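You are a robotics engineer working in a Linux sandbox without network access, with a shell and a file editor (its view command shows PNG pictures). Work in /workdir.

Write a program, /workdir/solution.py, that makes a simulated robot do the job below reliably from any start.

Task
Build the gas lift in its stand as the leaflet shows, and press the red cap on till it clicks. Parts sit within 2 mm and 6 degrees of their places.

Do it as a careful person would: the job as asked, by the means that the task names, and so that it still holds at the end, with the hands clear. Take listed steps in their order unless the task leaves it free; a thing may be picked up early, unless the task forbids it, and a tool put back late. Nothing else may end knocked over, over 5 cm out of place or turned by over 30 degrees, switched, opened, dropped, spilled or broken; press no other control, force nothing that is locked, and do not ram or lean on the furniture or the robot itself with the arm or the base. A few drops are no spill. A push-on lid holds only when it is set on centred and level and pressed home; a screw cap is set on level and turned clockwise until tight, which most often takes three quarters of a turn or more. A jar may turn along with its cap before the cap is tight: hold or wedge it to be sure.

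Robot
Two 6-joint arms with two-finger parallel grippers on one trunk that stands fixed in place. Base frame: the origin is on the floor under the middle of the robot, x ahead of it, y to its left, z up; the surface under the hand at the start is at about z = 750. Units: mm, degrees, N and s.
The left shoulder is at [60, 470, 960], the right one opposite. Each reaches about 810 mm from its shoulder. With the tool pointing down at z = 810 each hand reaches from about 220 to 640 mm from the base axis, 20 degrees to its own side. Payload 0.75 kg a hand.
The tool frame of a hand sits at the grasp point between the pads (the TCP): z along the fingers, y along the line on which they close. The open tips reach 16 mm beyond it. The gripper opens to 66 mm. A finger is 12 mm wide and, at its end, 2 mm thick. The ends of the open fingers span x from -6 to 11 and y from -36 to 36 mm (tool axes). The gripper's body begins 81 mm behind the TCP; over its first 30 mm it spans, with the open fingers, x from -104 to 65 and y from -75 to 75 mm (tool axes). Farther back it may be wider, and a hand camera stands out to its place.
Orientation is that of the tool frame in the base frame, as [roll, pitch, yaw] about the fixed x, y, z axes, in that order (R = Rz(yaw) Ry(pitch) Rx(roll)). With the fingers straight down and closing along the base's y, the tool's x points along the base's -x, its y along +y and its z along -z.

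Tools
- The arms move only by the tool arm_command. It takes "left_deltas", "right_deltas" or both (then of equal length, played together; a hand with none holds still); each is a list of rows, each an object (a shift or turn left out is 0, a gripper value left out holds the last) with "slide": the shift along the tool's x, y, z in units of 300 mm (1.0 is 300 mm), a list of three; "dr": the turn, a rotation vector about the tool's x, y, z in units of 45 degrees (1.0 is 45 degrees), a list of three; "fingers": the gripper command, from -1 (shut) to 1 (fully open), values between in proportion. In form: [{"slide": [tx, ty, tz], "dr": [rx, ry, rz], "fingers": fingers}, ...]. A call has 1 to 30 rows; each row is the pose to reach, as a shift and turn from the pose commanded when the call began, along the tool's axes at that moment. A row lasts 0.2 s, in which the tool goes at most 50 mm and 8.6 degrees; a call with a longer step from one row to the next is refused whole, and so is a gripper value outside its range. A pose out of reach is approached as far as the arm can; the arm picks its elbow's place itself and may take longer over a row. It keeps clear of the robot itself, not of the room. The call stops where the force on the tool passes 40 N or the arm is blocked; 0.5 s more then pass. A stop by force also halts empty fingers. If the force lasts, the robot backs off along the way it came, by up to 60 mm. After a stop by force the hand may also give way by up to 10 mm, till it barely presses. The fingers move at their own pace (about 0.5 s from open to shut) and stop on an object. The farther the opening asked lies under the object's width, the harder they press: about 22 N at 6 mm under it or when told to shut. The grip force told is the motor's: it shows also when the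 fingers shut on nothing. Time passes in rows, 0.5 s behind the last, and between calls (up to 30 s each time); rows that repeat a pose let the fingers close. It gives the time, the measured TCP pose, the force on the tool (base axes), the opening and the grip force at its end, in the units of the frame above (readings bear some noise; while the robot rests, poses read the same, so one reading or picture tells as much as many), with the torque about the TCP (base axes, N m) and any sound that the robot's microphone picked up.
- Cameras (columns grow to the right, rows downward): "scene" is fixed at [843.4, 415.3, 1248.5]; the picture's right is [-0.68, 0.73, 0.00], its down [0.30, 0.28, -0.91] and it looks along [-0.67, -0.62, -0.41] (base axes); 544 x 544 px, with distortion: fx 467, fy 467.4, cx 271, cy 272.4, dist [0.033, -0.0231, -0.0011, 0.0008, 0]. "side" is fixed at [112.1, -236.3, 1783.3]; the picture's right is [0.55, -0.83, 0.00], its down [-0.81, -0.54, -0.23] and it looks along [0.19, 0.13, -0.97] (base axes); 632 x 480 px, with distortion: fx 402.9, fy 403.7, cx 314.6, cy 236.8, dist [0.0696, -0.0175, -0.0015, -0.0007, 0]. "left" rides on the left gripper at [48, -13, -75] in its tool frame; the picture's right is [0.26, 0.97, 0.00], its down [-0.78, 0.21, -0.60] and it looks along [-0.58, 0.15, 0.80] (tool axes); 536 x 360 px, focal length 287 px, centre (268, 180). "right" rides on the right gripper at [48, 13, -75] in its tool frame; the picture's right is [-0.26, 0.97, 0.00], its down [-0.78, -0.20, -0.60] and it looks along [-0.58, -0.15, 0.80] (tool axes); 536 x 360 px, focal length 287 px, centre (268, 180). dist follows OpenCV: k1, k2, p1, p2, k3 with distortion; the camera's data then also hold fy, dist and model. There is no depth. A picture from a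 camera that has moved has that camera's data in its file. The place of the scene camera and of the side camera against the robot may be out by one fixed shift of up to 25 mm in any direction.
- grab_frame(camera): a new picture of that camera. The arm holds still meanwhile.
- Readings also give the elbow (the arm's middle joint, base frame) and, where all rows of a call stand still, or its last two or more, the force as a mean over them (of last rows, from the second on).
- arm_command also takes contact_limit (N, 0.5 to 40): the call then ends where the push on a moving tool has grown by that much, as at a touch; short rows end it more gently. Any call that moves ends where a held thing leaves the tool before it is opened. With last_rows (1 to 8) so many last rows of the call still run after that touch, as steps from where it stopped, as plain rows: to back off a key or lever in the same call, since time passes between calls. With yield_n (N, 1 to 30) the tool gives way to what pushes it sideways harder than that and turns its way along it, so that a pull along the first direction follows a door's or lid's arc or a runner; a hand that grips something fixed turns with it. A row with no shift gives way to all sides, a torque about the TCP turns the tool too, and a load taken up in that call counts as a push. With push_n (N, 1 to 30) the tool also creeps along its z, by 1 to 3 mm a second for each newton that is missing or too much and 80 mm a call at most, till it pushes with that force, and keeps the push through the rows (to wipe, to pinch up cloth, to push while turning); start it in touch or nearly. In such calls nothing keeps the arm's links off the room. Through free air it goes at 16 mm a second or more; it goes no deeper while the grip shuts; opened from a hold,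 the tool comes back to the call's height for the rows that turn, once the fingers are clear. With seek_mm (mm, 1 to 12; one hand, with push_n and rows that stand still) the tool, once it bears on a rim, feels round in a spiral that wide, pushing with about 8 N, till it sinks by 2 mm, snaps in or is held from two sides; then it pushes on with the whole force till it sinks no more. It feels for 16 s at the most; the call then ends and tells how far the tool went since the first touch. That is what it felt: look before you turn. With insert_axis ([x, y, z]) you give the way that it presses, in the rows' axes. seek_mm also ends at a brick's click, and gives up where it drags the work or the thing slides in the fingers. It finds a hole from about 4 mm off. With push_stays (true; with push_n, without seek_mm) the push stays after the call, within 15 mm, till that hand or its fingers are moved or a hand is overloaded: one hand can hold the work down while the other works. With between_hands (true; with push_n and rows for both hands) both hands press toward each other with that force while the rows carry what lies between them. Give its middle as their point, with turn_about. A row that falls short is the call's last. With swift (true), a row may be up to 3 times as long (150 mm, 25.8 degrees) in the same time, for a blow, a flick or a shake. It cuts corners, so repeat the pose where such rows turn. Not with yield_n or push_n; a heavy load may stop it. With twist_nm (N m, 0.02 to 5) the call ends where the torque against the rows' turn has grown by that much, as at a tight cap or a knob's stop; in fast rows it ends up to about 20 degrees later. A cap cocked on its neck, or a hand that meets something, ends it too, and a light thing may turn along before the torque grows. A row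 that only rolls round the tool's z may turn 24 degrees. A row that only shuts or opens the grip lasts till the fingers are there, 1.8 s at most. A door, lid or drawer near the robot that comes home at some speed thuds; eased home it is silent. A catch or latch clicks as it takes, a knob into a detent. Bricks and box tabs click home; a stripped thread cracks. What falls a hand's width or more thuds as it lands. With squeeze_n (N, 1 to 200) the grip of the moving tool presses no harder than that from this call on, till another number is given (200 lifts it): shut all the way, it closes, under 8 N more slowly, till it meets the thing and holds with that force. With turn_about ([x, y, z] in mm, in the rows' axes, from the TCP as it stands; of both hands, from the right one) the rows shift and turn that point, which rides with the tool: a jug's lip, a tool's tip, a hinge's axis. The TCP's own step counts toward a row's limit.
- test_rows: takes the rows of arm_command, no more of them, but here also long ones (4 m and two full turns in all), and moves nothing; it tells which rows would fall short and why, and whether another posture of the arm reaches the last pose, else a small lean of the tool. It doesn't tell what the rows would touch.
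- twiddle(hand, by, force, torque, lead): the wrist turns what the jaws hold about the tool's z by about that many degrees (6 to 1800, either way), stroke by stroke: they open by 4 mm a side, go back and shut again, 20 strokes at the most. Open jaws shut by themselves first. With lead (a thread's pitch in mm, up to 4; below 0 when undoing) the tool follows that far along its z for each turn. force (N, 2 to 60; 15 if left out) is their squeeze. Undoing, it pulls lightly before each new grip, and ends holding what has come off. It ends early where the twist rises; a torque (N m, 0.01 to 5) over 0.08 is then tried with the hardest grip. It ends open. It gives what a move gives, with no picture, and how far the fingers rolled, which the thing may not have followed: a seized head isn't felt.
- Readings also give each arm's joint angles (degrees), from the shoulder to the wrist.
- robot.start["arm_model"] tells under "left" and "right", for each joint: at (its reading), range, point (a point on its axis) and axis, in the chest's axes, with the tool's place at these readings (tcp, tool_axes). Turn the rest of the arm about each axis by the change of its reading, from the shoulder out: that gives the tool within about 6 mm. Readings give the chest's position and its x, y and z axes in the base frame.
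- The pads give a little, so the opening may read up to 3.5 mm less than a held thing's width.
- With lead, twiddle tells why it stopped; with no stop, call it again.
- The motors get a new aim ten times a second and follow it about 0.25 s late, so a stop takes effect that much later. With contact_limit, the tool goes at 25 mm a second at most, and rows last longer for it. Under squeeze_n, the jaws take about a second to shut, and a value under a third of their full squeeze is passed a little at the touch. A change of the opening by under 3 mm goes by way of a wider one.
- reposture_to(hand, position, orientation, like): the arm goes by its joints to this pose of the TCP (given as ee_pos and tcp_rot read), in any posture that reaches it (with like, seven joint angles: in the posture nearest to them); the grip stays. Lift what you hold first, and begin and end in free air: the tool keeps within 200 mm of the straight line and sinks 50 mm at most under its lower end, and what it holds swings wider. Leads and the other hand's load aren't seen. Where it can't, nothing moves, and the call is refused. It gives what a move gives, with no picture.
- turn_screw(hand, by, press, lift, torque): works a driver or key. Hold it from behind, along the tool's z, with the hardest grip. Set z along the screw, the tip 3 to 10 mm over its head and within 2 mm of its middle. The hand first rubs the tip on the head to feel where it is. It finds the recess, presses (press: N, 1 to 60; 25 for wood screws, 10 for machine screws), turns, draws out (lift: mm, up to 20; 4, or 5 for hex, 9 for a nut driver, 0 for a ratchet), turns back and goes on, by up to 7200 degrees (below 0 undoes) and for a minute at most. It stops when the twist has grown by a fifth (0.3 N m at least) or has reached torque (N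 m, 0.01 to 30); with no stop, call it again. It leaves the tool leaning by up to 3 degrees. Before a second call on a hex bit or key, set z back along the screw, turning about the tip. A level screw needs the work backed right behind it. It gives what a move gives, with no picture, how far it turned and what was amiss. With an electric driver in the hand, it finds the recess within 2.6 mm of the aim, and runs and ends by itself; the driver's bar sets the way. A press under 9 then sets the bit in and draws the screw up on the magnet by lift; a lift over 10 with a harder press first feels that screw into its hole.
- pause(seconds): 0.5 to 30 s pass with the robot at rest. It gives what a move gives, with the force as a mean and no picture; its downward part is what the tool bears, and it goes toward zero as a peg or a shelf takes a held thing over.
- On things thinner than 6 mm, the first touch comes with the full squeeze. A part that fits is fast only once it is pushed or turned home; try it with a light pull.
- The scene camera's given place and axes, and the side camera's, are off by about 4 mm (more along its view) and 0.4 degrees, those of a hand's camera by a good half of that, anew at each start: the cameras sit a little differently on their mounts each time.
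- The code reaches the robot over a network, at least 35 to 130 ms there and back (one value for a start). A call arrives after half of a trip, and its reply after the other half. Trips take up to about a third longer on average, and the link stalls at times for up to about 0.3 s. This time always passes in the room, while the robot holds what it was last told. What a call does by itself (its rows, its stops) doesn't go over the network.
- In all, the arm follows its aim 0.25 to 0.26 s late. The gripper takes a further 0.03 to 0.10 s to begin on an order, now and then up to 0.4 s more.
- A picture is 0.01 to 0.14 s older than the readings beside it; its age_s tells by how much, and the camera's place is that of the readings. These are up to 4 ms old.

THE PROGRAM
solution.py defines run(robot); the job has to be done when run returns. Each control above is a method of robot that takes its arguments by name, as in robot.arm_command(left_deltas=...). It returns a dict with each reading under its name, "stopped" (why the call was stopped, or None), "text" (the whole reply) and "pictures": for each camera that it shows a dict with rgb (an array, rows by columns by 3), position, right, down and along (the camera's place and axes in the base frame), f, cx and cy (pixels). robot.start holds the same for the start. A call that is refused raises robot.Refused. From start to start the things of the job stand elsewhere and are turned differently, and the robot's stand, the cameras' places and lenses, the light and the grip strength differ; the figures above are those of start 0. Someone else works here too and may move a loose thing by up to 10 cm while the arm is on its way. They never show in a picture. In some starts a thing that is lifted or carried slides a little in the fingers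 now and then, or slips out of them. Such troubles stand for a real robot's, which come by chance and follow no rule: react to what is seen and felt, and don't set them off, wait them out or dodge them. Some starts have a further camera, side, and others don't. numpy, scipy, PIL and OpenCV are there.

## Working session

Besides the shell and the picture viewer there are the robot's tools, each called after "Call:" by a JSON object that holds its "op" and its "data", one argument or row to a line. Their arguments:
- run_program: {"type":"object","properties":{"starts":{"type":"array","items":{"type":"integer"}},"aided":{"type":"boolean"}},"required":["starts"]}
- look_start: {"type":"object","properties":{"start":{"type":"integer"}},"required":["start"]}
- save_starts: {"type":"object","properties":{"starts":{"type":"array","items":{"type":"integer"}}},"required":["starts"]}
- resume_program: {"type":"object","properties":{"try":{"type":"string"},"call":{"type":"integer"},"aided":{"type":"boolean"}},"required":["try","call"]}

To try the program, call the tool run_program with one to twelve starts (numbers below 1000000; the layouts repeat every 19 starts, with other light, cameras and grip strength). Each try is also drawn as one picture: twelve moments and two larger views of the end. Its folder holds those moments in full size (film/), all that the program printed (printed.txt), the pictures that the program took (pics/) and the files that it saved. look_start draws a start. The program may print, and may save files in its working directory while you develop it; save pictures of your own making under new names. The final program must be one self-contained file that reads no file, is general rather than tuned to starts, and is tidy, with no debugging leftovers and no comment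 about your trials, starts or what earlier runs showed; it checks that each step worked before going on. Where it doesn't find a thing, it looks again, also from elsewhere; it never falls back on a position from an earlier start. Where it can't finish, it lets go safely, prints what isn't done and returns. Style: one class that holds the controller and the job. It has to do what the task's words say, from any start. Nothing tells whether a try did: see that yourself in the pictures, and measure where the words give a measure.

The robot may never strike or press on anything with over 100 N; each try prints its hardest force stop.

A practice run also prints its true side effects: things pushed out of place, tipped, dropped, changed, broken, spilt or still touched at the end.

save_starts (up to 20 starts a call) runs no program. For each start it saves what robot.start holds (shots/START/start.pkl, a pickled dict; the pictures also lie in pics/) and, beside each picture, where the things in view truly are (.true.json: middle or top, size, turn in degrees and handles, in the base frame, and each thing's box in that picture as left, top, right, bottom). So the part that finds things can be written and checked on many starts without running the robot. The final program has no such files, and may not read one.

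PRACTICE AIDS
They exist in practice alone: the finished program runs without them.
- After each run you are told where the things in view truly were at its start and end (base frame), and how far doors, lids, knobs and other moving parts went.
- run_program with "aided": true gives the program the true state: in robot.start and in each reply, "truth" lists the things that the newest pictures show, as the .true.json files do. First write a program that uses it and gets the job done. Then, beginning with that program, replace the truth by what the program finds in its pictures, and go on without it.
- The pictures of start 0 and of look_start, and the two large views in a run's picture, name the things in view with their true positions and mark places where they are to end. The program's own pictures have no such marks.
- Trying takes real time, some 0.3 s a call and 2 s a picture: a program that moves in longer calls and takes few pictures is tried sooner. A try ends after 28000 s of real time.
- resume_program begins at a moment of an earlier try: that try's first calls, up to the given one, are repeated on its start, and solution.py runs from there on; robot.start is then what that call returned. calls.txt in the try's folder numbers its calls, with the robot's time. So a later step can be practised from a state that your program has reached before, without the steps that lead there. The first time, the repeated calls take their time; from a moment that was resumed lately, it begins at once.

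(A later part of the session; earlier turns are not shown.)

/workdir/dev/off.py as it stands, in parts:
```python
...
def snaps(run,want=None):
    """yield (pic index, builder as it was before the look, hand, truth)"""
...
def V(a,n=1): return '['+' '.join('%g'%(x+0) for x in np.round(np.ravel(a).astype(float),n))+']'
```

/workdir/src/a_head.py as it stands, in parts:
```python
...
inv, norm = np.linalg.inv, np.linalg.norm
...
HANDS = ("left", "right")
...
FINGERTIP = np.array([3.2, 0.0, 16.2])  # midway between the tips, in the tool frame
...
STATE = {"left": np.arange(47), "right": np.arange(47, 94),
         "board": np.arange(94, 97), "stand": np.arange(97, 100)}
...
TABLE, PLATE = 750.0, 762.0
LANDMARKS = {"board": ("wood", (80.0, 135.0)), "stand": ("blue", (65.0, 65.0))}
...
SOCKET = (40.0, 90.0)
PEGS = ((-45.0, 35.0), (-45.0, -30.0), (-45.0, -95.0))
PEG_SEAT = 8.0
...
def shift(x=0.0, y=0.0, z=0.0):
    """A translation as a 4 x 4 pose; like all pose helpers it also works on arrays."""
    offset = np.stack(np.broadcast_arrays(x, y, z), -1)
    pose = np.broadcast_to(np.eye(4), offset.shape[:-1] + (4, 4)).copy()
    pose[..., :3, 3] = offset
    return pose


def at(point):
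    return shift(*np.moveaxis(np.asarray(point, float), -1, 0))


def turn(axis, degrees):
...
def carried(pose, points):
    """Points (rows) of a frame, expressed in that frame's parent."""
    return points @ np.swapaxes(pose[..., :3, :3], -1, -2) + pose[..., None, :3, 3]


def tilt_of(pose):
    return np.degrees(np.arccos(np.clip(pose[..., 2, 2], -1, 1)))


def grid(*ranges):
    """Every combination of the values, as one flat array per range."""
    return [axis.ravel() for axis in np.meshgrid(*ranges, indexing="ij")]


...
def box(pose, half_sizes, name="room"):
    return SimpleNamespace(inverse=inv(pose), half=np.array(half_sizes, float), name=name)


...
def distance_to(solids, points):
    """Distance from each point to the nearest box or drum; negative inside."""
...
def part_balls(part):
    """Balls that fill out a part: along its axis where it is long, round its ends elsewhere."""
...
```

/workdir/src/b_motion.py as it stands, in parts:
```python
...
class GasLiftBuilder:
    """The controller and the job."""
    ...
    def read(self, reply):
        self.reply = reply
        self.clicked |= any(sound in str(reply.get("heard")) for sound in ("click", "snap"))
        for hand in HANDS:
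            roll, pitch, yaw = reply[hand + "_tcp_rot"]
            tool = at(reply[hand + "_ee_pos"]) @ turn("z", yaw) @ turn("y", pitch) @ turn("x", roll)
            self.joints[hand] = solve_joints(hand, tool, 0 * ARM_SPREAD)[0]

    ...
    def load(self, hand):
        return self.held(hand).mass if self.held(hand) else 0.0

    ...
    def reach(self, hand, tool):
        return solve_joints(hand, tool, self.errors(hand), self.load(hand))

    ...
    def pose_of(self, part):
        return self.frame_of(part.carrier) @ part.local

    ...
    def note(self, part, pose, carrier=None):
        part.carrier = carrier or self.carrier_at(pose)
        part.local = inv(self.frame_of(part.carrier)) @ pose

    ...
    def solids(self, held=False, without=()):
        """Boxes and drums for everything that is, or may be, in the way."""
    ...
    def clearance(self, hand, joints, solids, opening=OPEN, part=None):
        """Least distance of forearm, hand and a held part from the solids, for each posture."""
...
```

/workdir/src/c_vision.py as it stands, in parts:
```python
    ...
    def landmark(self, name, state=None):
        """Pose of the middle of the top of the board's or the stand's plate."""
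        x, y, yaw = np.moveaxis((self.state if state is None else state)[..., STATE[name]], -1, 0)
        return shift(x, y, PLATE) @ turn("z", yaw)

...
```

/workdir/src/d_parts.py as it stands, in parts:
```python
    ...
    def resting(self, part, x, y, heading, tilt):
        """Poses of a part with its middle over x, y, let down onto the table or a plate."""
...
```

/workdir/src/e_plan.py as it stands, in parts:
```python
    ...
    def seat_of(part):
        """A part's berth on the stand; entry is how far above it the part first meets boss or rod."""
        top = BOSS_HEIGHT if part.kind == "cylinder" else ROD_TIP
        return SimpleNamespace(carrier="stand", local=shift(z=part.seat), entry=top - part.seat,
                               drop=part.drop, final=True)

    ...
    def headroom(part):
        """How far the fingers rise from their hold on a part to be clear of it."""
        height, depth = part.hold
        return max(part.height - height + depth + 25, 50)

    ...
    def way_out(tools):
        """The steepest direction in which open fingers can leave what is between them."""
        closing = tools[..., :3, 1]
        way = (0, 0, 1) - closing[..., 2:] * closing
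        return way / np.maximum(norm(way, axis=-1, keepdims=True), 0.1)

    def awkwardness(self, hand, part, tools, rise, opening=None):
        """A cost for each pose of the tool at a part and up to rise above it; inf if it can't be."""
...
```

```bash
cd /workdir && grep -n "" runs/023_start99/out.txt | grep -nE "cap|TROUBLE|MOVED" | cut -c1-170 | head -30; cat dev/harness.py | head -60
```

```text
2:2:#49 p19 search cap [498 -21 759]/90 [0.44 0.53 0.54]
4:4:#49 p19 search cap None [0.69 0.31 0.68]
83:83:#404 p88 search cap None [0.04 0.12 0.22]
85:85:#409 p90 advance TROUBLE the red cap isn't on its seat [0.22 0]
86:86:#437 p102 search cap None [-0.07 0.13 0.16]
88:88:#442 p104 advance TROUBLE the red cap isn't on its seat [0.16 0.07]
89:89:#470 p116 search cap None [0 0.12 0.14]
91:91:#475 p118 advance TROUBLE the red cap isn't on its seat [0.14 -0.06]
92:92:#503 p130 search cap None [0 0.11 0.35]
94:94:#508 p132 advance TROUBLE the red cap isn't on its seat [0.35 0.03]
95:95:#536 p144 search cap None [0.04 0.21 0.17]
97:97:#542 p146 advance TROUBLE the red cap isn't on its seat [0.17 0.01]
98:98:#570 p158 search cap None [0.06 0.13 0.15]
100:100:#575 p160 advance TROUBLE the red cap isn't on its seat [0.15 0.02]
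101:101:#603 p172 search cap [504 -17 757]/56 [0 0.36 0.45]
102:102:  #605 MOVED retaining cap [494.0, -24.0, 761.0] [550.0, 4.0, 761.0] 90
103:103:#610 p175 search cap None [0 0.36 0.45]
105:105:#615 p177 advance TROUBLE the red cap isn't on its seat [0.45 0]
108:108:    (self.press_cap if part.fitted and part.carrier else self.advance)(part)
118:118:<run_path>.Trouble: the red cap isn't on its seat

# ======== development only
import pickle, time, traceback, os
np.set_printoptions(suppress=True,precision=2,linewidth=200,legacy='1.25')
_f=None
def P(*a):
    global _f
    if _f is None: _f=open('out.txt','w')
    print(*a,file=_f,flush=True)
def strip(r):
    r=dict(r)
    if 'pictures' in r: r['pictures']={k:{a:b for a,b in v.items() if a!='rgb'} for k,v in r['pictures'].items()}
    return r
class Recorder:
    def __init__(s,robot):
        s.robot=robot; s.start=robot.start; s.Refused=robot.Refused; s.log=[('start',{},strip(robot.start))]; s.truth={}; s.npic=0; s.marks=[]; s.note(robot.start)
    def note(s,r):
        s.fresh=r.get('truth') or []
        for t in s.fresh:
            o=s.truth.get(t['name']); s.truth[t['name']]=t
            if o and norm(np.subtract(o['centre'],t['centre']))>8 and t['name']!=s.__dict__.get('busy') and t['name'] in('outer tube','retaining cap','rubber buffer','gas cylinder','ball cage','gas lift stand','gas lift parts board'): P('  #%d MOVED'%(len(s.log)-1),t['name'],o['centre'],t['centre'],t['tilt'])
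    def __getattr__(s,name):
        def call(**kw):
            try: r=getattr(s.robot,name)(**kw)
            except s.Refused as e:
                s.log.append((name,kw,str(e))); P('REFUSED',name,e); raise
            s.log.append((name,kw,strip(r)))
            if name=='grab_frame': s.npic+=1; s.note(r)
            if r.get('stopped'): P('  #%d STOPPED'%(len(s.log)-1),r['stopped'])
            if r.get('heard'): P('  #%d HEARD'%(len(s.log)-1),r['heard'],r.get('left_force'),r.get('right_force'))
            return r
        return call
    def save(s): pickle.dump(s.log,open('log.pkl','wb')); pickle.dump(s.marks,open('marks.pkl','wb'))
def run(robot):
    rec=Recorder(robot)
    try: main(rec)
    except Exception: P(traceback.format_exc()); print(traceback.format_exc()[-600:])
    finally: rec.save()
```

```bash
cd /workdir && head -8 runs/023_start99/out.txt | cut -c1-170; cat dev/mos.py; python dev/mos.py 0.6 3 023_start99:17,18,19,20,21,22,173,174,175 2>&1 | tail -3
```

```text
#49 p19 search tube [426 -78 825]/0 [0.62 0.64 0.25]
#49 p19 search cap [498 -21 759]/90 [0.44 0.53 0.54]
#49 p19 search buffer [361 -343 759]/0 [0.69 0.31 0.68]
#49 p19 search cap None [0.69 0.31 0.68]
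#49 p19 === gas cylinder right pitch -20 relay q[44 43 63 -16 61 42]
#52 p20 confirm 0.55 m[65.4 -188.8 89.5]/0 t[63 -190 89]/0 b 
#54 p21 confirm 0.67 m[65.2 -188.5 89.5]/0 t[63 -190 89]/0 b 
#58 p21 sink 6..0 -> None F[2.6 3.4 1.9 1.9 2.9 3] lag[1.2 0.1 -0.6]
"""mos.py SCALE COLS RUN:k,k,k ..."""
import sys,glob,os,cv2,numpy as np
s,cols=float(sys.argv[1]),int(sys.argv[2]); ims=[]
for a in sys.argv[3:]:
    run,ks=a.split(':'); files=[f for f in sorted(glob.glob('/workdir/runs/'+run+'/pics/*.png'),key=lambda f:int(os.path.basename(f).split('_')[0])) if '/000_' not in f]
    for k in ks.split(','):
        im=cv2.resize(cv2.imread(files[int(k)])[:300],None,fx=s,fy=s,interpolation=cv2.INTER_AREA); cv2.putText(im,k+files[int(k)].split('_')[-1][0],(3,14),0,0.5,(0,255,255),1); ims.append(im)
while len(ims)%cols: ims.append(0*ims[0])
cv2.imwrite('/workdir/my/a.png',np.vstack([np.hstack(ims[i:i+cols]) for i in range(0,len(ims),cols)]))
```

View /workdir/my/a.png

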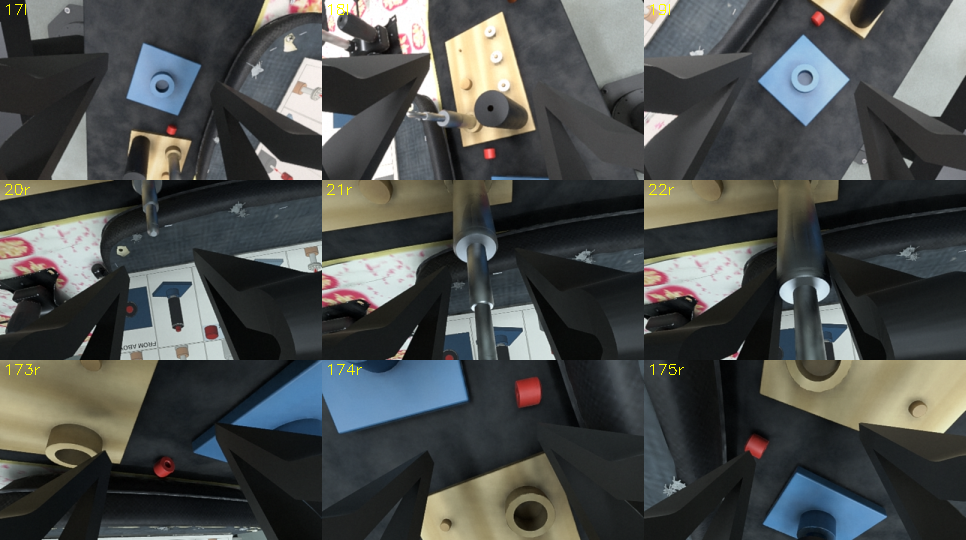

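```bash
cd /workdir && grep -E "search|TROUBLE|MOVED|===" runs/023_start103/out.txt | cut -c1-150 | head -16; echo; grep -E "search|TROUBLE|MOVED|===" runs/023_start111/out.txt | cut -c1-150 | head -14; cat dev/t5.py; python - <<'E'
import json,glob
for s in range(19):
    T={}
    for f in glob.glob(f'/workdir/shots/{s}/pics/*.true.json'):
        for t in json.load(open(f))['things']: T[t['name']]=t
    if s==0: print(list(T)); 
    b=T['gas lift parts board']
    def d(n):
        t=T.get(n); return '-' if not t else '%s %s/%s'%(n[-4:],[int(x) for x in t['centre'][:2]],t.get('tilt') if 'tube' in n or 'cap' in n or 'buf' in n else t.get('turn'))
    print(s,*[d(n) for n in T if any(k in n for k in('zzz',))],d('gas lift parts board'),d('gas lift stand'),d('outer tube'),d('retaining cap'),d('rubber buffer'),[ (n[:8],T[n].get('centre'),T[n].get('size'),T[n].get('turn')) for n in T if 'seat' in n])
E
```

```text
#48 p19 search tube [492 -207 824]/0 [0.63 0.65 0.28]
#48 p19 search cap [423 -357 759]/0 [0.74 0.52 0.75]
#48 p19 search buffer [523 3 756]/0 [0.69 0.22 0.69]
  #56 MOVED retaining cap [420.0, -361.0, 759.0] [352.0, -360.0, 759.0] 0
#56 p22 search cap [423 -358 760]/0 [0.42 0.34 0.42]
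#56 p22 === gas cylinder right pitch -30  q[38 36 79 12 38 -22]
#93 p29 plan TROUBLE neither hand can deal with the rubber buffer [0.61 0.62]
#93 p29 search buffer None [0.61 0.61 0.62]
#121 p41 search buffer None [0.2 0.14 0.14]
#126 p43 advance TROUBLE the rubber buffer isn't on its seat [0.14 0.24]
#154 p55 search buffer None [0.28 0.14 0.19]
#160 p57 advance TROUBLE the rubber buffer isn't on its seat [0.19 0.25]
#188 p69 search buffer [610 520 763]/90 [-0.04 0.37 0.36]
#196 p72 search buffer None [-0.15 -0.14 -0.12]
#200 p74 advance TROUBLE the rubber buffer isn't on its seat [-0.12 0.26]
#228 p86 search buffer None [0.04 0.13 0.02]

#48 p19 search tube [515 -159 825]/0 [0.63 0.73 0.15]
#48 p19 search cap [352 -89 759]/0 [0.69 0.4 0.69]
#48 p19 search buffer [470 -102 770]/0 [0.58 0.24 0.58]
#56 p22 search cap [351 -88 760]/0 [0.8 0.48 0.8]
#56 p22 === gas cylinder right pitch -30 relay q[49 44 65 -29 54 60]
#80 p27 === gas cylinder left pitch -0  q[-54 37 75 2 69 3]
#115 p34 === rubber buffer right pitch -20 relay q[49 45 76 -24 50 67]
  #120 MOVED rubber buffer [466.0, -101.0, 770.0] [510.0, -112.0, 770.0] 0
#120 p36 confirm TROUBLE the rubber buffer isn't where it was [0.74 0.03]
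#148 p48 search buffer [514 -114 770]/0 [0.48 0.22 0.48]
#148 p48 plan TROUBLE neither hand can deal with the rubber buffer [0.22 0.48]
#154 p51 search buffer [514 -113 770]/0 [0.75 0.3 0.75]
#156 p51 plan TROUBLE neither hand can deal with the rubber buffer [0.3 0.75]
#162 p54 search buffer [514 -113 770]/0 [0.74 0.28 0.74]
exec(open('/workdir/dev/off.py').read())
for k,g,h,t in snaps('runs/017_start0',[73]):
    p=g.parts[5]; g.parts[4].fitted=True; pose=g.pose_of(p); print((pose@shift(z=63))[:3,3],pose[:3,2], g.landmark('board')[:3,3])
    for room,depth in ((13,10),(9,7),(8,5)):
      for pitch in (-40,-50,-60,-70,-90,40,50,60,70,90):
        spin=np.arange(0,360,2.5); height=np.interp(abs(pitch),(50,80),(106,63))
        tools=pose@turn('z',spin)@shift(z=height)@turn('y',180+pitch)@at((0,0,depth)-FINGERTIP)
        q,ok=g.reach('right',at(np.array([0,.3,1])[:,None,None]*55*g.way_out(tools))@tools); ok=ok.all(0)&(tools[:,2,2]<-.48)&(abs(tools[:,2,1])<.72)
        S=g.solids(); b=g.clearance('right',q[0],[s for s in S if s.name=='table'],50+room); a=g.clearance('right',q,[s for s in S if s.name=='platform'],50+room).min(0)
        ok&=b>1
        if ok.any(): i=np.flatnonzero(ok)[a[ok].argmax()]; print(room,depth,pitch,'lean %.0f below %.1f around %.1f'%(np.degrees(np.arcsin(tools[i,2,1])),b[i],a[i]),V(q[0,i],0))
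['gas lift stand', 'gas cylinder', 'rubber buffer', 'bearing washer', 'ball cage', 'outer tube', 'retaining cap', 'tension knob', 'rocking housing', 'gas lift column', 'gas lift leaflet', 'height lever', 'tilt mechanism', 'screw', 'gas lift parts board']
0 oard [291, -138]/None tand [323, 171]/None tube [205, -372]/90  cap [277, 21]/90 ffer [286, -232]/0 []
1 oard [400, -140]/None tand [431, 173]/None tube [356, -333]/0  cap [303, -16]/0 ffer [319, 117]/0 []
2 oard [337, -12]/None tand [298, 247]/None tube [383, -130]/0  cap [379, -220]/0 ffer [367, -41]/0 [('chair se', [728.0, 182.0, 790.0], [473.0, 519.0, 80.0], None)]
3 oard [463, -98]/None tand [448, 207]/None tube [417, -339]/90  cap [391, 73]/0 ffer [477, 50]/32 []
4 oard [469, -184]/None tand [448, 95]/None tube [422, -81]/0  cap [494, -24]/90 ffer [355, -346]/0 []
5 oard [417, -87]/None tand [363, 167]/None tube [482, -335]/90  cap [351, -285]/0 ffer [323, -139]/0 []
6 oard [344, -106]/None tand [317, 139]/None tube [418, -313]/0  cap [254, -221]/0 ffer [433, 113]/0 []
7 oard [357, -150]/None tand [361, 172]/None tube [397, -153]/0  cap [348, -29]/0 ffer [367, 25]/0 []
8 oard [469, -173]/None tand [418, 70]/None tube [489, -211]/0  cap [420, -361]/0 ffer [523, -2]/0 []
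9 oard [464, -234]/None tand [425, 71]/None tube [465, -410]/0  cap [340, -142]/0 ffer [463, -87]/35 []
10 oard [300, -240]/None tand [289, 82]/None tube [291, -55]/0  cap [207, -240]/0 ffer [245, -399]/0 [('chair se', [678.0, -18.0, 790.0], [473.0, 519.0, 80.0], None)]
11 oard [385, -103]/None tand [425, 225]/None tube [514, -303]/90  cap [336, 72]/0 ffer [373, -3]/0 []
12 oard [450, -40]/None tand [441, 235]/None tube [484, -231]/0  cap [354, -131]/0 ffer [344, -33]/0 []
13 oard [337, -228]/None tand [363, -4]/None tube [393, -192]/0  cap [408, -259]/0 ffer [251, -17]/0 [('chair se', [728.0, -18.0, 790.0], [473.0, 519.0, 80.0], None)]
14 oard [348, -88]/None tand [313, 231]/None tube [413, -263]/0  cap [391, -131]/0 ffer [282, 36]/0 [('chair se', [728.0, 132.0, 790.0], [473.0, 519.0, 80.0], None)]
15 oard [334, -82]/None tand [369, 228]/None tube [356, -112]/0  cap [365, -277]/0 ffer [332, 112]/0 []
16 oard [471, -158]/None tand [400, 174]/None tube [511, -158]/0  cap [348, -88]/0 ffer [466, -101]/0 []
17 oard [416, -91]/None tand [340, 268]/None tube [458, -337]/90  cap [457, 60]/87 ffer [302, -52]/0 []
18 oard [386, -112]/None tand [395, 245]/None tube [426, -107]/0  cap [306, 67]/0 ffer [472, -211]/0 []
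```

```bash
cd /workdir && python - <<'E'
import json,glob,numpy as np
for s in range(19):
    T={}
    for f in glob.glob(f'/workdir/shots/{s}/pics/*.true.json')+glob.glob(f'/workdir/shots/{s+19}/pics/*.true.json'):
        for t in json.load(open(f))['things']: T[t['name']]=t
    b=np.array(T['gas lift parts board']['centre']); st=np.array(T['gas lift stand']['centre'])
    def d(n):
        t=T.get(n); 
        if not t: return n[-4:]+' -'
        c=np.array(t['centre']); z=np.array(t['size'])
        return '%s x%d.. y%d..%d z%d'%(n[-4:],c[0]-z[0]/2-b[0],c[1]-z[1]/2-b[1],c[1]+z[1]/2-b[1],c[2]+z[2]/2)
    print(s,b[:2],(st-b)[:2],*[d(n) for n in('chair seat','gas lift leaflet','tilt mechanism','gas lift column','height lever')],sep=' | ')
E
```

```text
Traceback (most recent call last):
  File "<stdin>", line 12, in <module>
  File "<stdin>", line 10, in d
KeyError: 'size'
```

```bash
cd /workdir && ls runs/023_start103 runs/023_start103/film | head -30; python dev/mos.py 0.6 3 023_start103:2,3,4,9,10,11 023_start111:49,50,51
```

```text
runs/023_start103:
calls.txt
film
film.png
log.pkl
marks.pkl
out.txt
pics
printed.txt
snaps.pkl
solution.py

runs/023_start103/film:
00_0s.png
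01_28s.png
02_62s.png
03_91s.png
04_160s.png
05_199s.png
06_240s.png
07_299s.png
08_379s.png
09_477s.png
10_594s.png
11_698s.png
```

View /workdir/my/a.png

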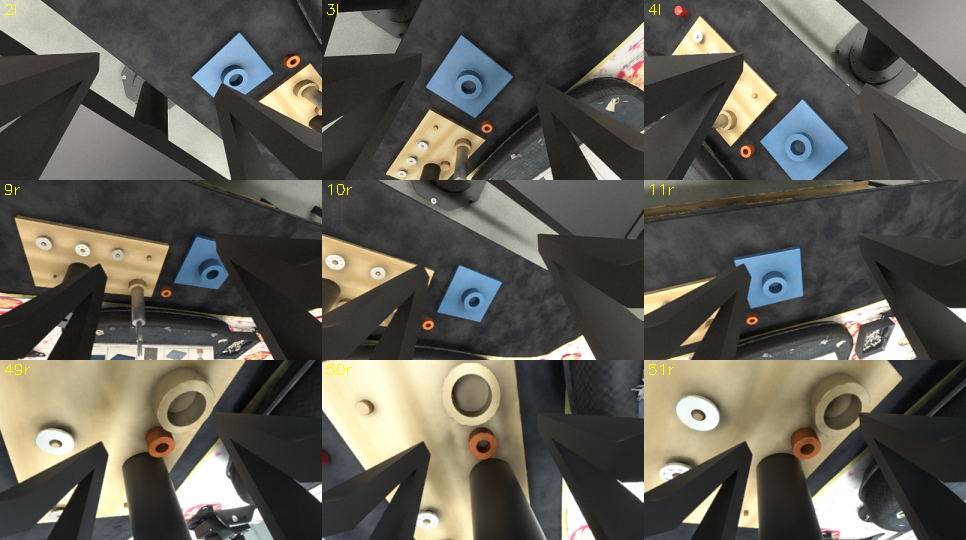

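```bash
cd /workdir && python - <<'E'
import json,glob,numpy as np
for s in range(19):
    T={}
    for f in glob.glob(f'/workdir/shots/{s}/pics/*.true.json')+glob.glob(f'/workdir/shots/{s+19}/pics/*.true.json'):
        for t in json.load(open(f))['things']: T[t['name']]=t
    b=np.array(T['gas lift parts board']['centre']); st=np.array(T['gas lift stand']['centre'])
    def d(n):
        t=T.get(n); 
        if not t: return n[-4:]+' -'
        c=np.array(t['centre']); z=np.array(t.get('size',[0,0,0]))
        return '%s x%d y%d..%d z%d'%(n[-4:],c[0]-z[0]/2-b[0],c[1]-z[1]/2-b[1],c[1]+z[1]/2-b[1],c[2]+z[2]/2)
    print(s,b[:2].astype(int),(st-b)[:2].astype(int),*[d(n) for n in('chair seat','gas lift leaflet','tilt mechanism','gas lift column')],sep='|')
E
```

```text
0|[ 291 -138]|[ 32 309]|seat -|flet x119 y81..274 z1095|nism x300 y-368..-126 z796|lumn x405 y-246..-246 z1078
1|[ 400 -140]|[ 31 313]|seat -|flet x110 y83..276 z1095|nism -|lumn -
2|[337 -12]|[-39 259]|seat x154 y-65..453 z830|flet x123 y55..248 z1095|nism -|lumn x409 y-272..-272 z1078
3|[463 -98]|[-15 305]|seat -|flet x97 y91..284 z1095|nism -|lumn -
4|[ 469 -184]|[-21 279]|seat -|flet x91 y77..270 z1095|nism -|lumn -
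5|[417 -87]|[-54 254]|seat -|flet -|nism x274 y-369..-127 z796|lumn x379 y-247..-247 z1078
6|[ 344 -106]|[-27 245]|seat -|flet x116 y49..242 z1095|nism -|lumn -
7|[ 357 -150]|[  4 322]|seat -|flet x103 y93..286 z1095|nism -|lumn -
8|[ 469 -173]|[-51 243]|seat -|flet x91 y66..259 z1095|nism -|lumn -
9|[ 464 -234]|[-39 305]|seat -|flet x96 y77..270 z1095|nism -|lumn -
10|[ 300 -240]|[-11 322]|seat x141 y-37..481 z830|flet x110 y83..276 z1095|nism -|lumn x396 y-244..-244 z1078
11|[ 385 -103]|[ 40 328]|seat -|flet x125 y96..289 z1095|nism -|lumn -
12|[450 -40]|[ -9 275]|seat -|flet -|nism -|lumn -
13|[ 337 -228]|[ 26 224]|seat x154 y-49..469 z830|flet x123 y71..264 z1095|nism -|lumn -
14|[348 -88]|[-35 319]|seat x143 y-39..479 z830|flet x112 y81..274 z1095|nism -|lumn -
15|[334 -82]|[ 35 310]|seat -|flet x126 y75..268 z1095|nism -|lumn -
16|[ 471 -158]|[-71 332]|seat -|flet -|nism -|lumn -
17|[416 -91]|[-76 359]|seat -|flet x94 y84..277 z1095|nism -|lumn -
18|[ 386 -112]|[  9 357]|seat -|flet -|nism -|lumn -
```

```bash
cd /workdir && cat > dev/t6.py <<'E'
exec(open('/workdir/dev/off.py').read())
for run,k,i in (('runs/023_start103',29,1),('runs/023_start111',52,1)):
  for k,g,h,t in snaps(run,[k]):
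    p=g.parts[i]; g.parts[0].fitted=True; pose=g.pose_of(p); print(run,pose[:3,3], g.landmark('board')[:3,3])
    for hand in HANDS:
      for pitch in (-70,-60,-50,-40,-30,-20,20,30,40,50,60,70):
        spin=np.arange(0,360,2.5); height,depth=p.hold
        tools=pose@turn('z',spin)@shift(z=height)@turn('y',180+pitch)@at((0,0,depth)-FINGERTIP)
        q,ok=g.reach(hand,at(np.array([0,.3,1])[:,None,None]*50*g.way_out(tools))@tools); ok=ok.all(0)
        if not ok.any(): continue
        S=g.solids(without=[p.name]); C={n:g.clearance(hand,q[:,ok],[s for s in S if s.name==n],39).min(0) for n in {s.name for s in S}}
        m=np.min(list(C.values()),0); j=m.argmax()
        print(hand,pitch,ok.sum(),{n:round(c[j],1) for n,c in C.items() if c[j]<10},V(q[0,ok][j],0))
E
python dev/t6.py
```

```text
runs/023_start103 [522.93   3.31 747.77] [ 470.09 -166.48  762.  ]
left -70 10 {'table': -24.7, 'stand': -17.4, 'gas cylinder': -11.0, 'boss': -21.0} [-34 61 77 -119 40 139]
left -60 21 {'room': -3.1, 'table': -6.0, 'stand': -4.4, 'gas cylinder': 0.8, 'boss': -4.0} [-33 60 69 -90 38 116]
left -50 22 {'room': -0.6, 'table': 0.2, 'stand': 2.2, 'gas cylinder': -2.9, 'boss': 7.2} [-35 58 67 -71 33 95]
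left -40 27 {'table': 0.1, 'stand': 5.3, 'gas cylinder': 4.0, 'boss': 3.1} [-41 54 69 -36 19 45]
left -30 31 {'table': 0.2, 'gas cylinder': 3.8} [-43 57 58 -12 33 17]
left 20 5 {'table': 0.5, 'stand': 8.5, 'gas cylinder': 8.7} [-43 64 42 -11 53 -158]
left 30 28 {'table': 0.2, 'stand': 6.2, 'gas cylinder': 0.8} [-43 56 61 -13 31 -162]
left 40 26 {'table': -0.0, 'stand': 9.1, 'gas cylinder': 0.4, 'board': 5.5} [-54 59 60 43 37 105]
left 50 22 {'room': -0.6, 'table': -6.7, 'stand': -1.0, 'gas cylinder': -2.8, 'boss': 2.5} [-35 58 68 -73 32 -82]
left 60 20 {'table': -34.8, 'stand': -15.0, 'gas cylinder': -22.6, 'boss': -15.3} [-37 56 80 -118 26 -46]
left 70 8 {'table': -62.6, 'stand': -15.5, 'gas cylinder': -11.0, 'boss': -20.3} [-34 61 77 -120 41 -39]
right -70 7 {'table': -24.7, 'stand': -9.7, 'gas cylinder': 9.7, 'board': -9.7, 'boss': 2.4, 'post': -4.2} [56 61 76 -119 43 142]
right -60 18 {'table': -6.0, 'stand': -2.0, 'board': -5.5, 'boss': 6.7, 'post': -0.7} [54 58 75 -106 31 128]
right -50 22 {'table': 0.2, 'stand': 4.2, 'gas cylinder': -0.7, 'board': -1.0, 'boss': 7.8, 'post': 6.8} [54 59 65 -69 35 96]
right -40 31 {'table': 0.1, 'stand': 5.6, 'board': 1.7, 'post': 0.5} [47 55 68 -15 18 20]
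right -30 27 {'table': 0.2, 'stand': 8.3, 'board': 4.7, 'post': 9.3} [45 59 56 -1 37 2]
right 30 23 {'table': 0.2, 'stand': 5.7, 'board': 2.1, 'post': 0.3} [47 58 58 -9 36 -164]
right 40 30 {'table': -0.0, 'board': 0.2, 'post': 4.6} [39 57 64 41 31 119]
right 50 22 {'table': -6.7, 'stand': -1.3, 'gas cylinder': -0.4, 'board': -5.9, 'boss': 3.4, 'post': 6.9} [55 59 67 -71 34 -82]
right 60 18 {'outer tube': -5.2, 'table': -34.8, 'stand': 7.9, 'board': -31.8, 'lower washer': -5.9, 'post': -13.7} [38 57 79 116 28 48]
right 70 6 {'outer tube': -33.7, 'table': -62.6, 'board': -27.0, 'post': -16.6} [35 62 76 118 43 41]
runs/023_start111 [ 513.97 -113.34  762.33] [ 473.8  -160.07  762.  ]
right -70 27 {'outer tube': -2.1, 'table': -10.1, 'board': -21.9, 'lower washer': -4.6, 'post': -10.4} [58 58 79 -90 66 132]
right -60 37 {'outer tube': -6.3, 'table': 8.6, 'board': -3.4, 'lower washer': 8.5, 'post': -6.7} [54 50 90 -96 48 131]
right -50 49 {'outer tube': -6.4, 'board': 2.7, 'post': -7.2} [53 49 84 -74 46 113]
right -40 52 {'outer tube': 2.3, 'board': 2.7, 'post': -6.3} [52 63 48 -43 78 105]
right -30 70 {'outer tube': 4.0, 'board': 2.8, 'post': -3.6} [49 63 44 -32 80 102]
right -20 76 {'outer tube': 4.6, 'board': 3.1, 'post': 0.8} [46 64 39 -22 82 103]
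right 20 66 {'outer tube': -11.6, 'board': 3.1, 'post': -6.6} [46 53 62 -23 61 -104]
right 30 65 {'outer tube': 0.1, 'board': 2.7, 'post': -5.8} [50 64 43 -32 80 -77]
right 40 52 {'outer tube': -6.7, 'board': 2.6, 'post': -6.7} [51 47 81 -57 43 -84]
right 50 48 {'outer tube': -8.0, 'red cap': -6.7, 'table': 7.9, 'board': 2.6, 'post': -5.8} [52 47 90 -83 39 -64]
right 60 35 {'outer tube': -10.8, 'table': -20.3, 'board': 2.8, 'post': -3.7, 'ball cage': 6.8} [51 47 99 -117 40 -38]
right 70 25 {'outer tube': -9.0, 'room': -18.0, 'table': -48.0, 'board': -27.4, 'post': 0.3} [19 63 70 79 72 48]
```

```bash
cd /workdir && cat > dev/mc.py <<'E'
exec(open('/workdir/dev/off.py').read())
start=pickle.load(open('/workdir/shots/0/start.pkl','rb'))
def layout(seed,moved=None):
    r=np.random.default_rng(seed); g=GasLiftBuilder(SimpleNamespace(start=start))
    while True:
        b=r.uniform((290,-240,-12),(472,-10,12)); s=b+r.uniform((-76,224,0),(40,360,0)); s[2]=r.uniform(-20,20)
        if 285<s[0]<450 and s[1]<270: break
    g.state[STATE['board']],g.state[STATE['stand']]=b,s; g.found=set(LANDMARKS); g.bench=at(g.landmark('board')[:3,3]); B=g.landmark('board')
    g.note(g.parts[0],B@shift(*SOCKET))
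    for p,peg in zip(g.parts[2:5],PEGS): g.note(p,B@shift(*peg,PEG_SEAT))
    gap=r.uniform(122,157); seat=[box(g.bench@shift(gap+236,220,0),(236,260,70)),box(shift(0,0,TABLE),(172,900,82))]
    def free(p,x,y,lying,hd):
        pose=g.resting(p,np.array([x]),np.array([y]),np.array([hd]),90*lying)[0]; bl=part_balls(p); c=carried(pose,bl[:,:3])
        S=[s for s in g.solids(held=True,without=[p.name,'table','board','stand','room','platform'])]+seat
        if (distance_to(S,c)-bl[:,3]).min()<5 or x<b[0]-160+p.radius: return None
        on=distance_to([s for s in g.solids() if s.name in LANDMARKS],c*(1,1,0)+(0,0,PLATE-1))
        if on.min()<4 and on.max()>0: return None
        return pose
    for i in (5,1,6):
        p=g.parts[i]; lying=r.random()<{5:.26,1:0.02,6:.16}[i]; hd=r.uniform(0,360)
        while True:
            x,y=b[:2]+r.uniform((-125,-250 if lying else -210),(90,260))
            pose=free(p,x,y,lying,hd)
            if pose is not None and np.hypot(x,y)<600: break
        g.note(p,pose); p.xy=np.array([x,y]); p.args=(lying,hd)
    if moved:
        p=g.parts[moved]
        for _ in range(50):
            x,y=p.xy+turn('z',r.uniform(0,360))[:2,0]*r.uniform(40,100); pose=free(p,x,y,*p.args)
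            if pose is not None and abs(pose[2,3]-g.pose_of(p)[2,3])<2: g.note(p,pose); break
    return g
def upto(g,i):
    for p in g.parts[:i]: g.note(p,g.pose_of(g.seat_of(p)),'stand'); p.fitted=True
def graspable(g,p,room=13,shallow=0):
    pitches,spins=np.arange(-150,151,10),turn('z',np.arange(0,360,7.5)); height,depth=p.hold
    height=np.interp(np.abs(pitches),(50,80,100,130),(height+shallow,*[p.height/2]*2,p.height-height))
    tools=g.pose_of(p)@(spins@(shift(z=height)@turn('y',180+pitches)@at((0,0,depth)-FINGERTIP))[:,None]).reshape(-1,4,4)
    return any(np.isfinite(g.awkwardness(h,p,tools,g.headroom(p),2*p.radius+room)).any() for h in HANDS)
def touchable(g,p,o=24):
    pitch,spin=grid(np.arange(-50,51,10),np.arange(0,360,10)); m=(g.pose_of(p)@shift(z=p.height/2))[:3,3]+(0,0,p.radius if tilt_of(p.local)>45 else p.height/2)
    tools=at(m)@turn('z',spin)@turn('y',180+pitch)@at(-FINGERTIP)
    return any(np.isfinite(g.awkwardness(h,p,tools,45,o)).any() for h in HANDS)
if __name__=='__main__':
  import collections; C=collections.Counter(); N=int(sys.argv[1])
  for seed in range(N):
    for moved in (None,1,5,6):
        g=layout(seed,moved)
        for i,p in enumerate(g.parts):
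            if moved and i!=moved: continue
            upto(g,i)
            if graspable(g,p): continue
            tube=g.parts[5]; c=tube.carrier
            def without():
                if i>=5: return False
                l=tube.local; tube.local=shift(0,5000); r=graspable(g,p,7); tube.local=l; return r
            k='tight' if graspable(g,p,7) else 'shallow' if p.height>10 and graspable(g,p,7,3) else 'tube' if without() else 'touch' if touchable(g,p) else 'touch2' if touchable(g,p,2) else 'NONE'
            C[p.name,bool(moved),tilt_of(p.local)>45,k]+=1
            if k in('NONE','touch2') or k=='touch' and i!=5: print(seed,p.name,moved,k,'tilt %.0f'%tilt_of(p.local),V((g.pose_of(p)@shift(z=p.height/2))[:3,3],0),'rel',V((inv(g.bench)@g.pose_of(p)@shift(z=p.height/2))[:2,3],0),'stand',V((inv(at(g.landmark('stand')[:3,3]))@g.pose_of(p)@shift(z=p.height/2))[:2,3],0))
  for k in sorted(C): print(k,C[k])
E
time python dev/mc.py 200
```

```text
1 red cap 6 touch tilt 0 [459 217 770] rel [76 239] stand [42 -28]
6 rubber buffer None touch tilt 90 [441 -11 763] rel [53 150] stand [85 -208]
12 red cap None touch tilt 90 [270 -80 761] rel [-96 56] stand [-128 -203]
28 red cap 6 NONE tilt 90 [580 247 761] rel [135 283] stand [208 53]
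34 red cap 6 touch tilt 0 [236 258 770] rel [-54 298] stand [-54 8]
35 red cap None NONE tilt 0 [434 107 770] rel [83 241] stand [49 4]
75 rubber buffer 1 touch tilt 0 [434 111 758] rel [105 315] stand [102 -36]
79 rubber buffer 1 NONE tilt 0 [569 18 758] rel [111 241] stand [183 5]
84 red cap 6 NONE tilt 0 [536 98 758] rel [113 131] stand [87 -123]
111 rubber buffer 1 NONE tilt 0 [434 45 758] rel [116 246] stand [116 -82]
116 rubber buffer 1 NONE tilt 0 [433 140 758] rel [111 178] stand [77 -115]
129 rubber buffer 1 NONE tilt 0 [473 -123 758] rel [113 63] stand [85 -266]
138 red cap 6 NONE tilt 0 [431 -91 758] rel [111 130] stand [145 -130]
145 red cap 6 NONE tilt 0 [527 80 758] rel [128 258] stand [180 -86]
152 rubber buffer 1 NONE tilt 0 [442 27 758] rel [113 207] stand [126 -91]
164 rubber buffer None touch tilt 0 [473 172 770] rel [63 237] stand [29 -33]
165 rubber buffer 1 NONE tilt 0 [482 174 758] rel [108 281] stand [75 -60]
168 red cap 6 NONE tilt 90 [448 48 761] rel [109 279] stand [92 -27]
181 rubber buffer 1 NONE tilt 0 [550 107 758] rel [117 212] stand [123 -133]
197 red cap None touch tilt 90 [224 -2 761] rel [-70 236] stand [-93 1]
('outer tube', False, True, 'tight') 1
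('outer tube', True, True, 'touch') 1
('red cap', False, False, 'NONE') 1
('red cap', False, False, 'tight') 1
('red cap', False, True, 'tight') 2
('red cap', False, True, 'touch') 2
('red cap', True, False, 'NONE') 3
('red cap', True, False, 'touch') 2
('red cap', True, True, 'NONE') 2
('red cap', True, True, 'tight') 1
('rubber buffer', False, False, 'shallow') 1
('rubber buffer', False, False, 'touch') 1
('rubber buffer', False, False, 'tube') 3
('rubber buffer', False, True, 'touch') 1
('rubber buffer', True, False, 'NONE') 7
('rubber buffer', True, False, 'tight') 1
('rubber buffer', True, False, 'touch') 1
('rubber buffer', True, False, 'tube') 1
real	2m45.093s
user	4m22.671s
sys	0m22.925s
```

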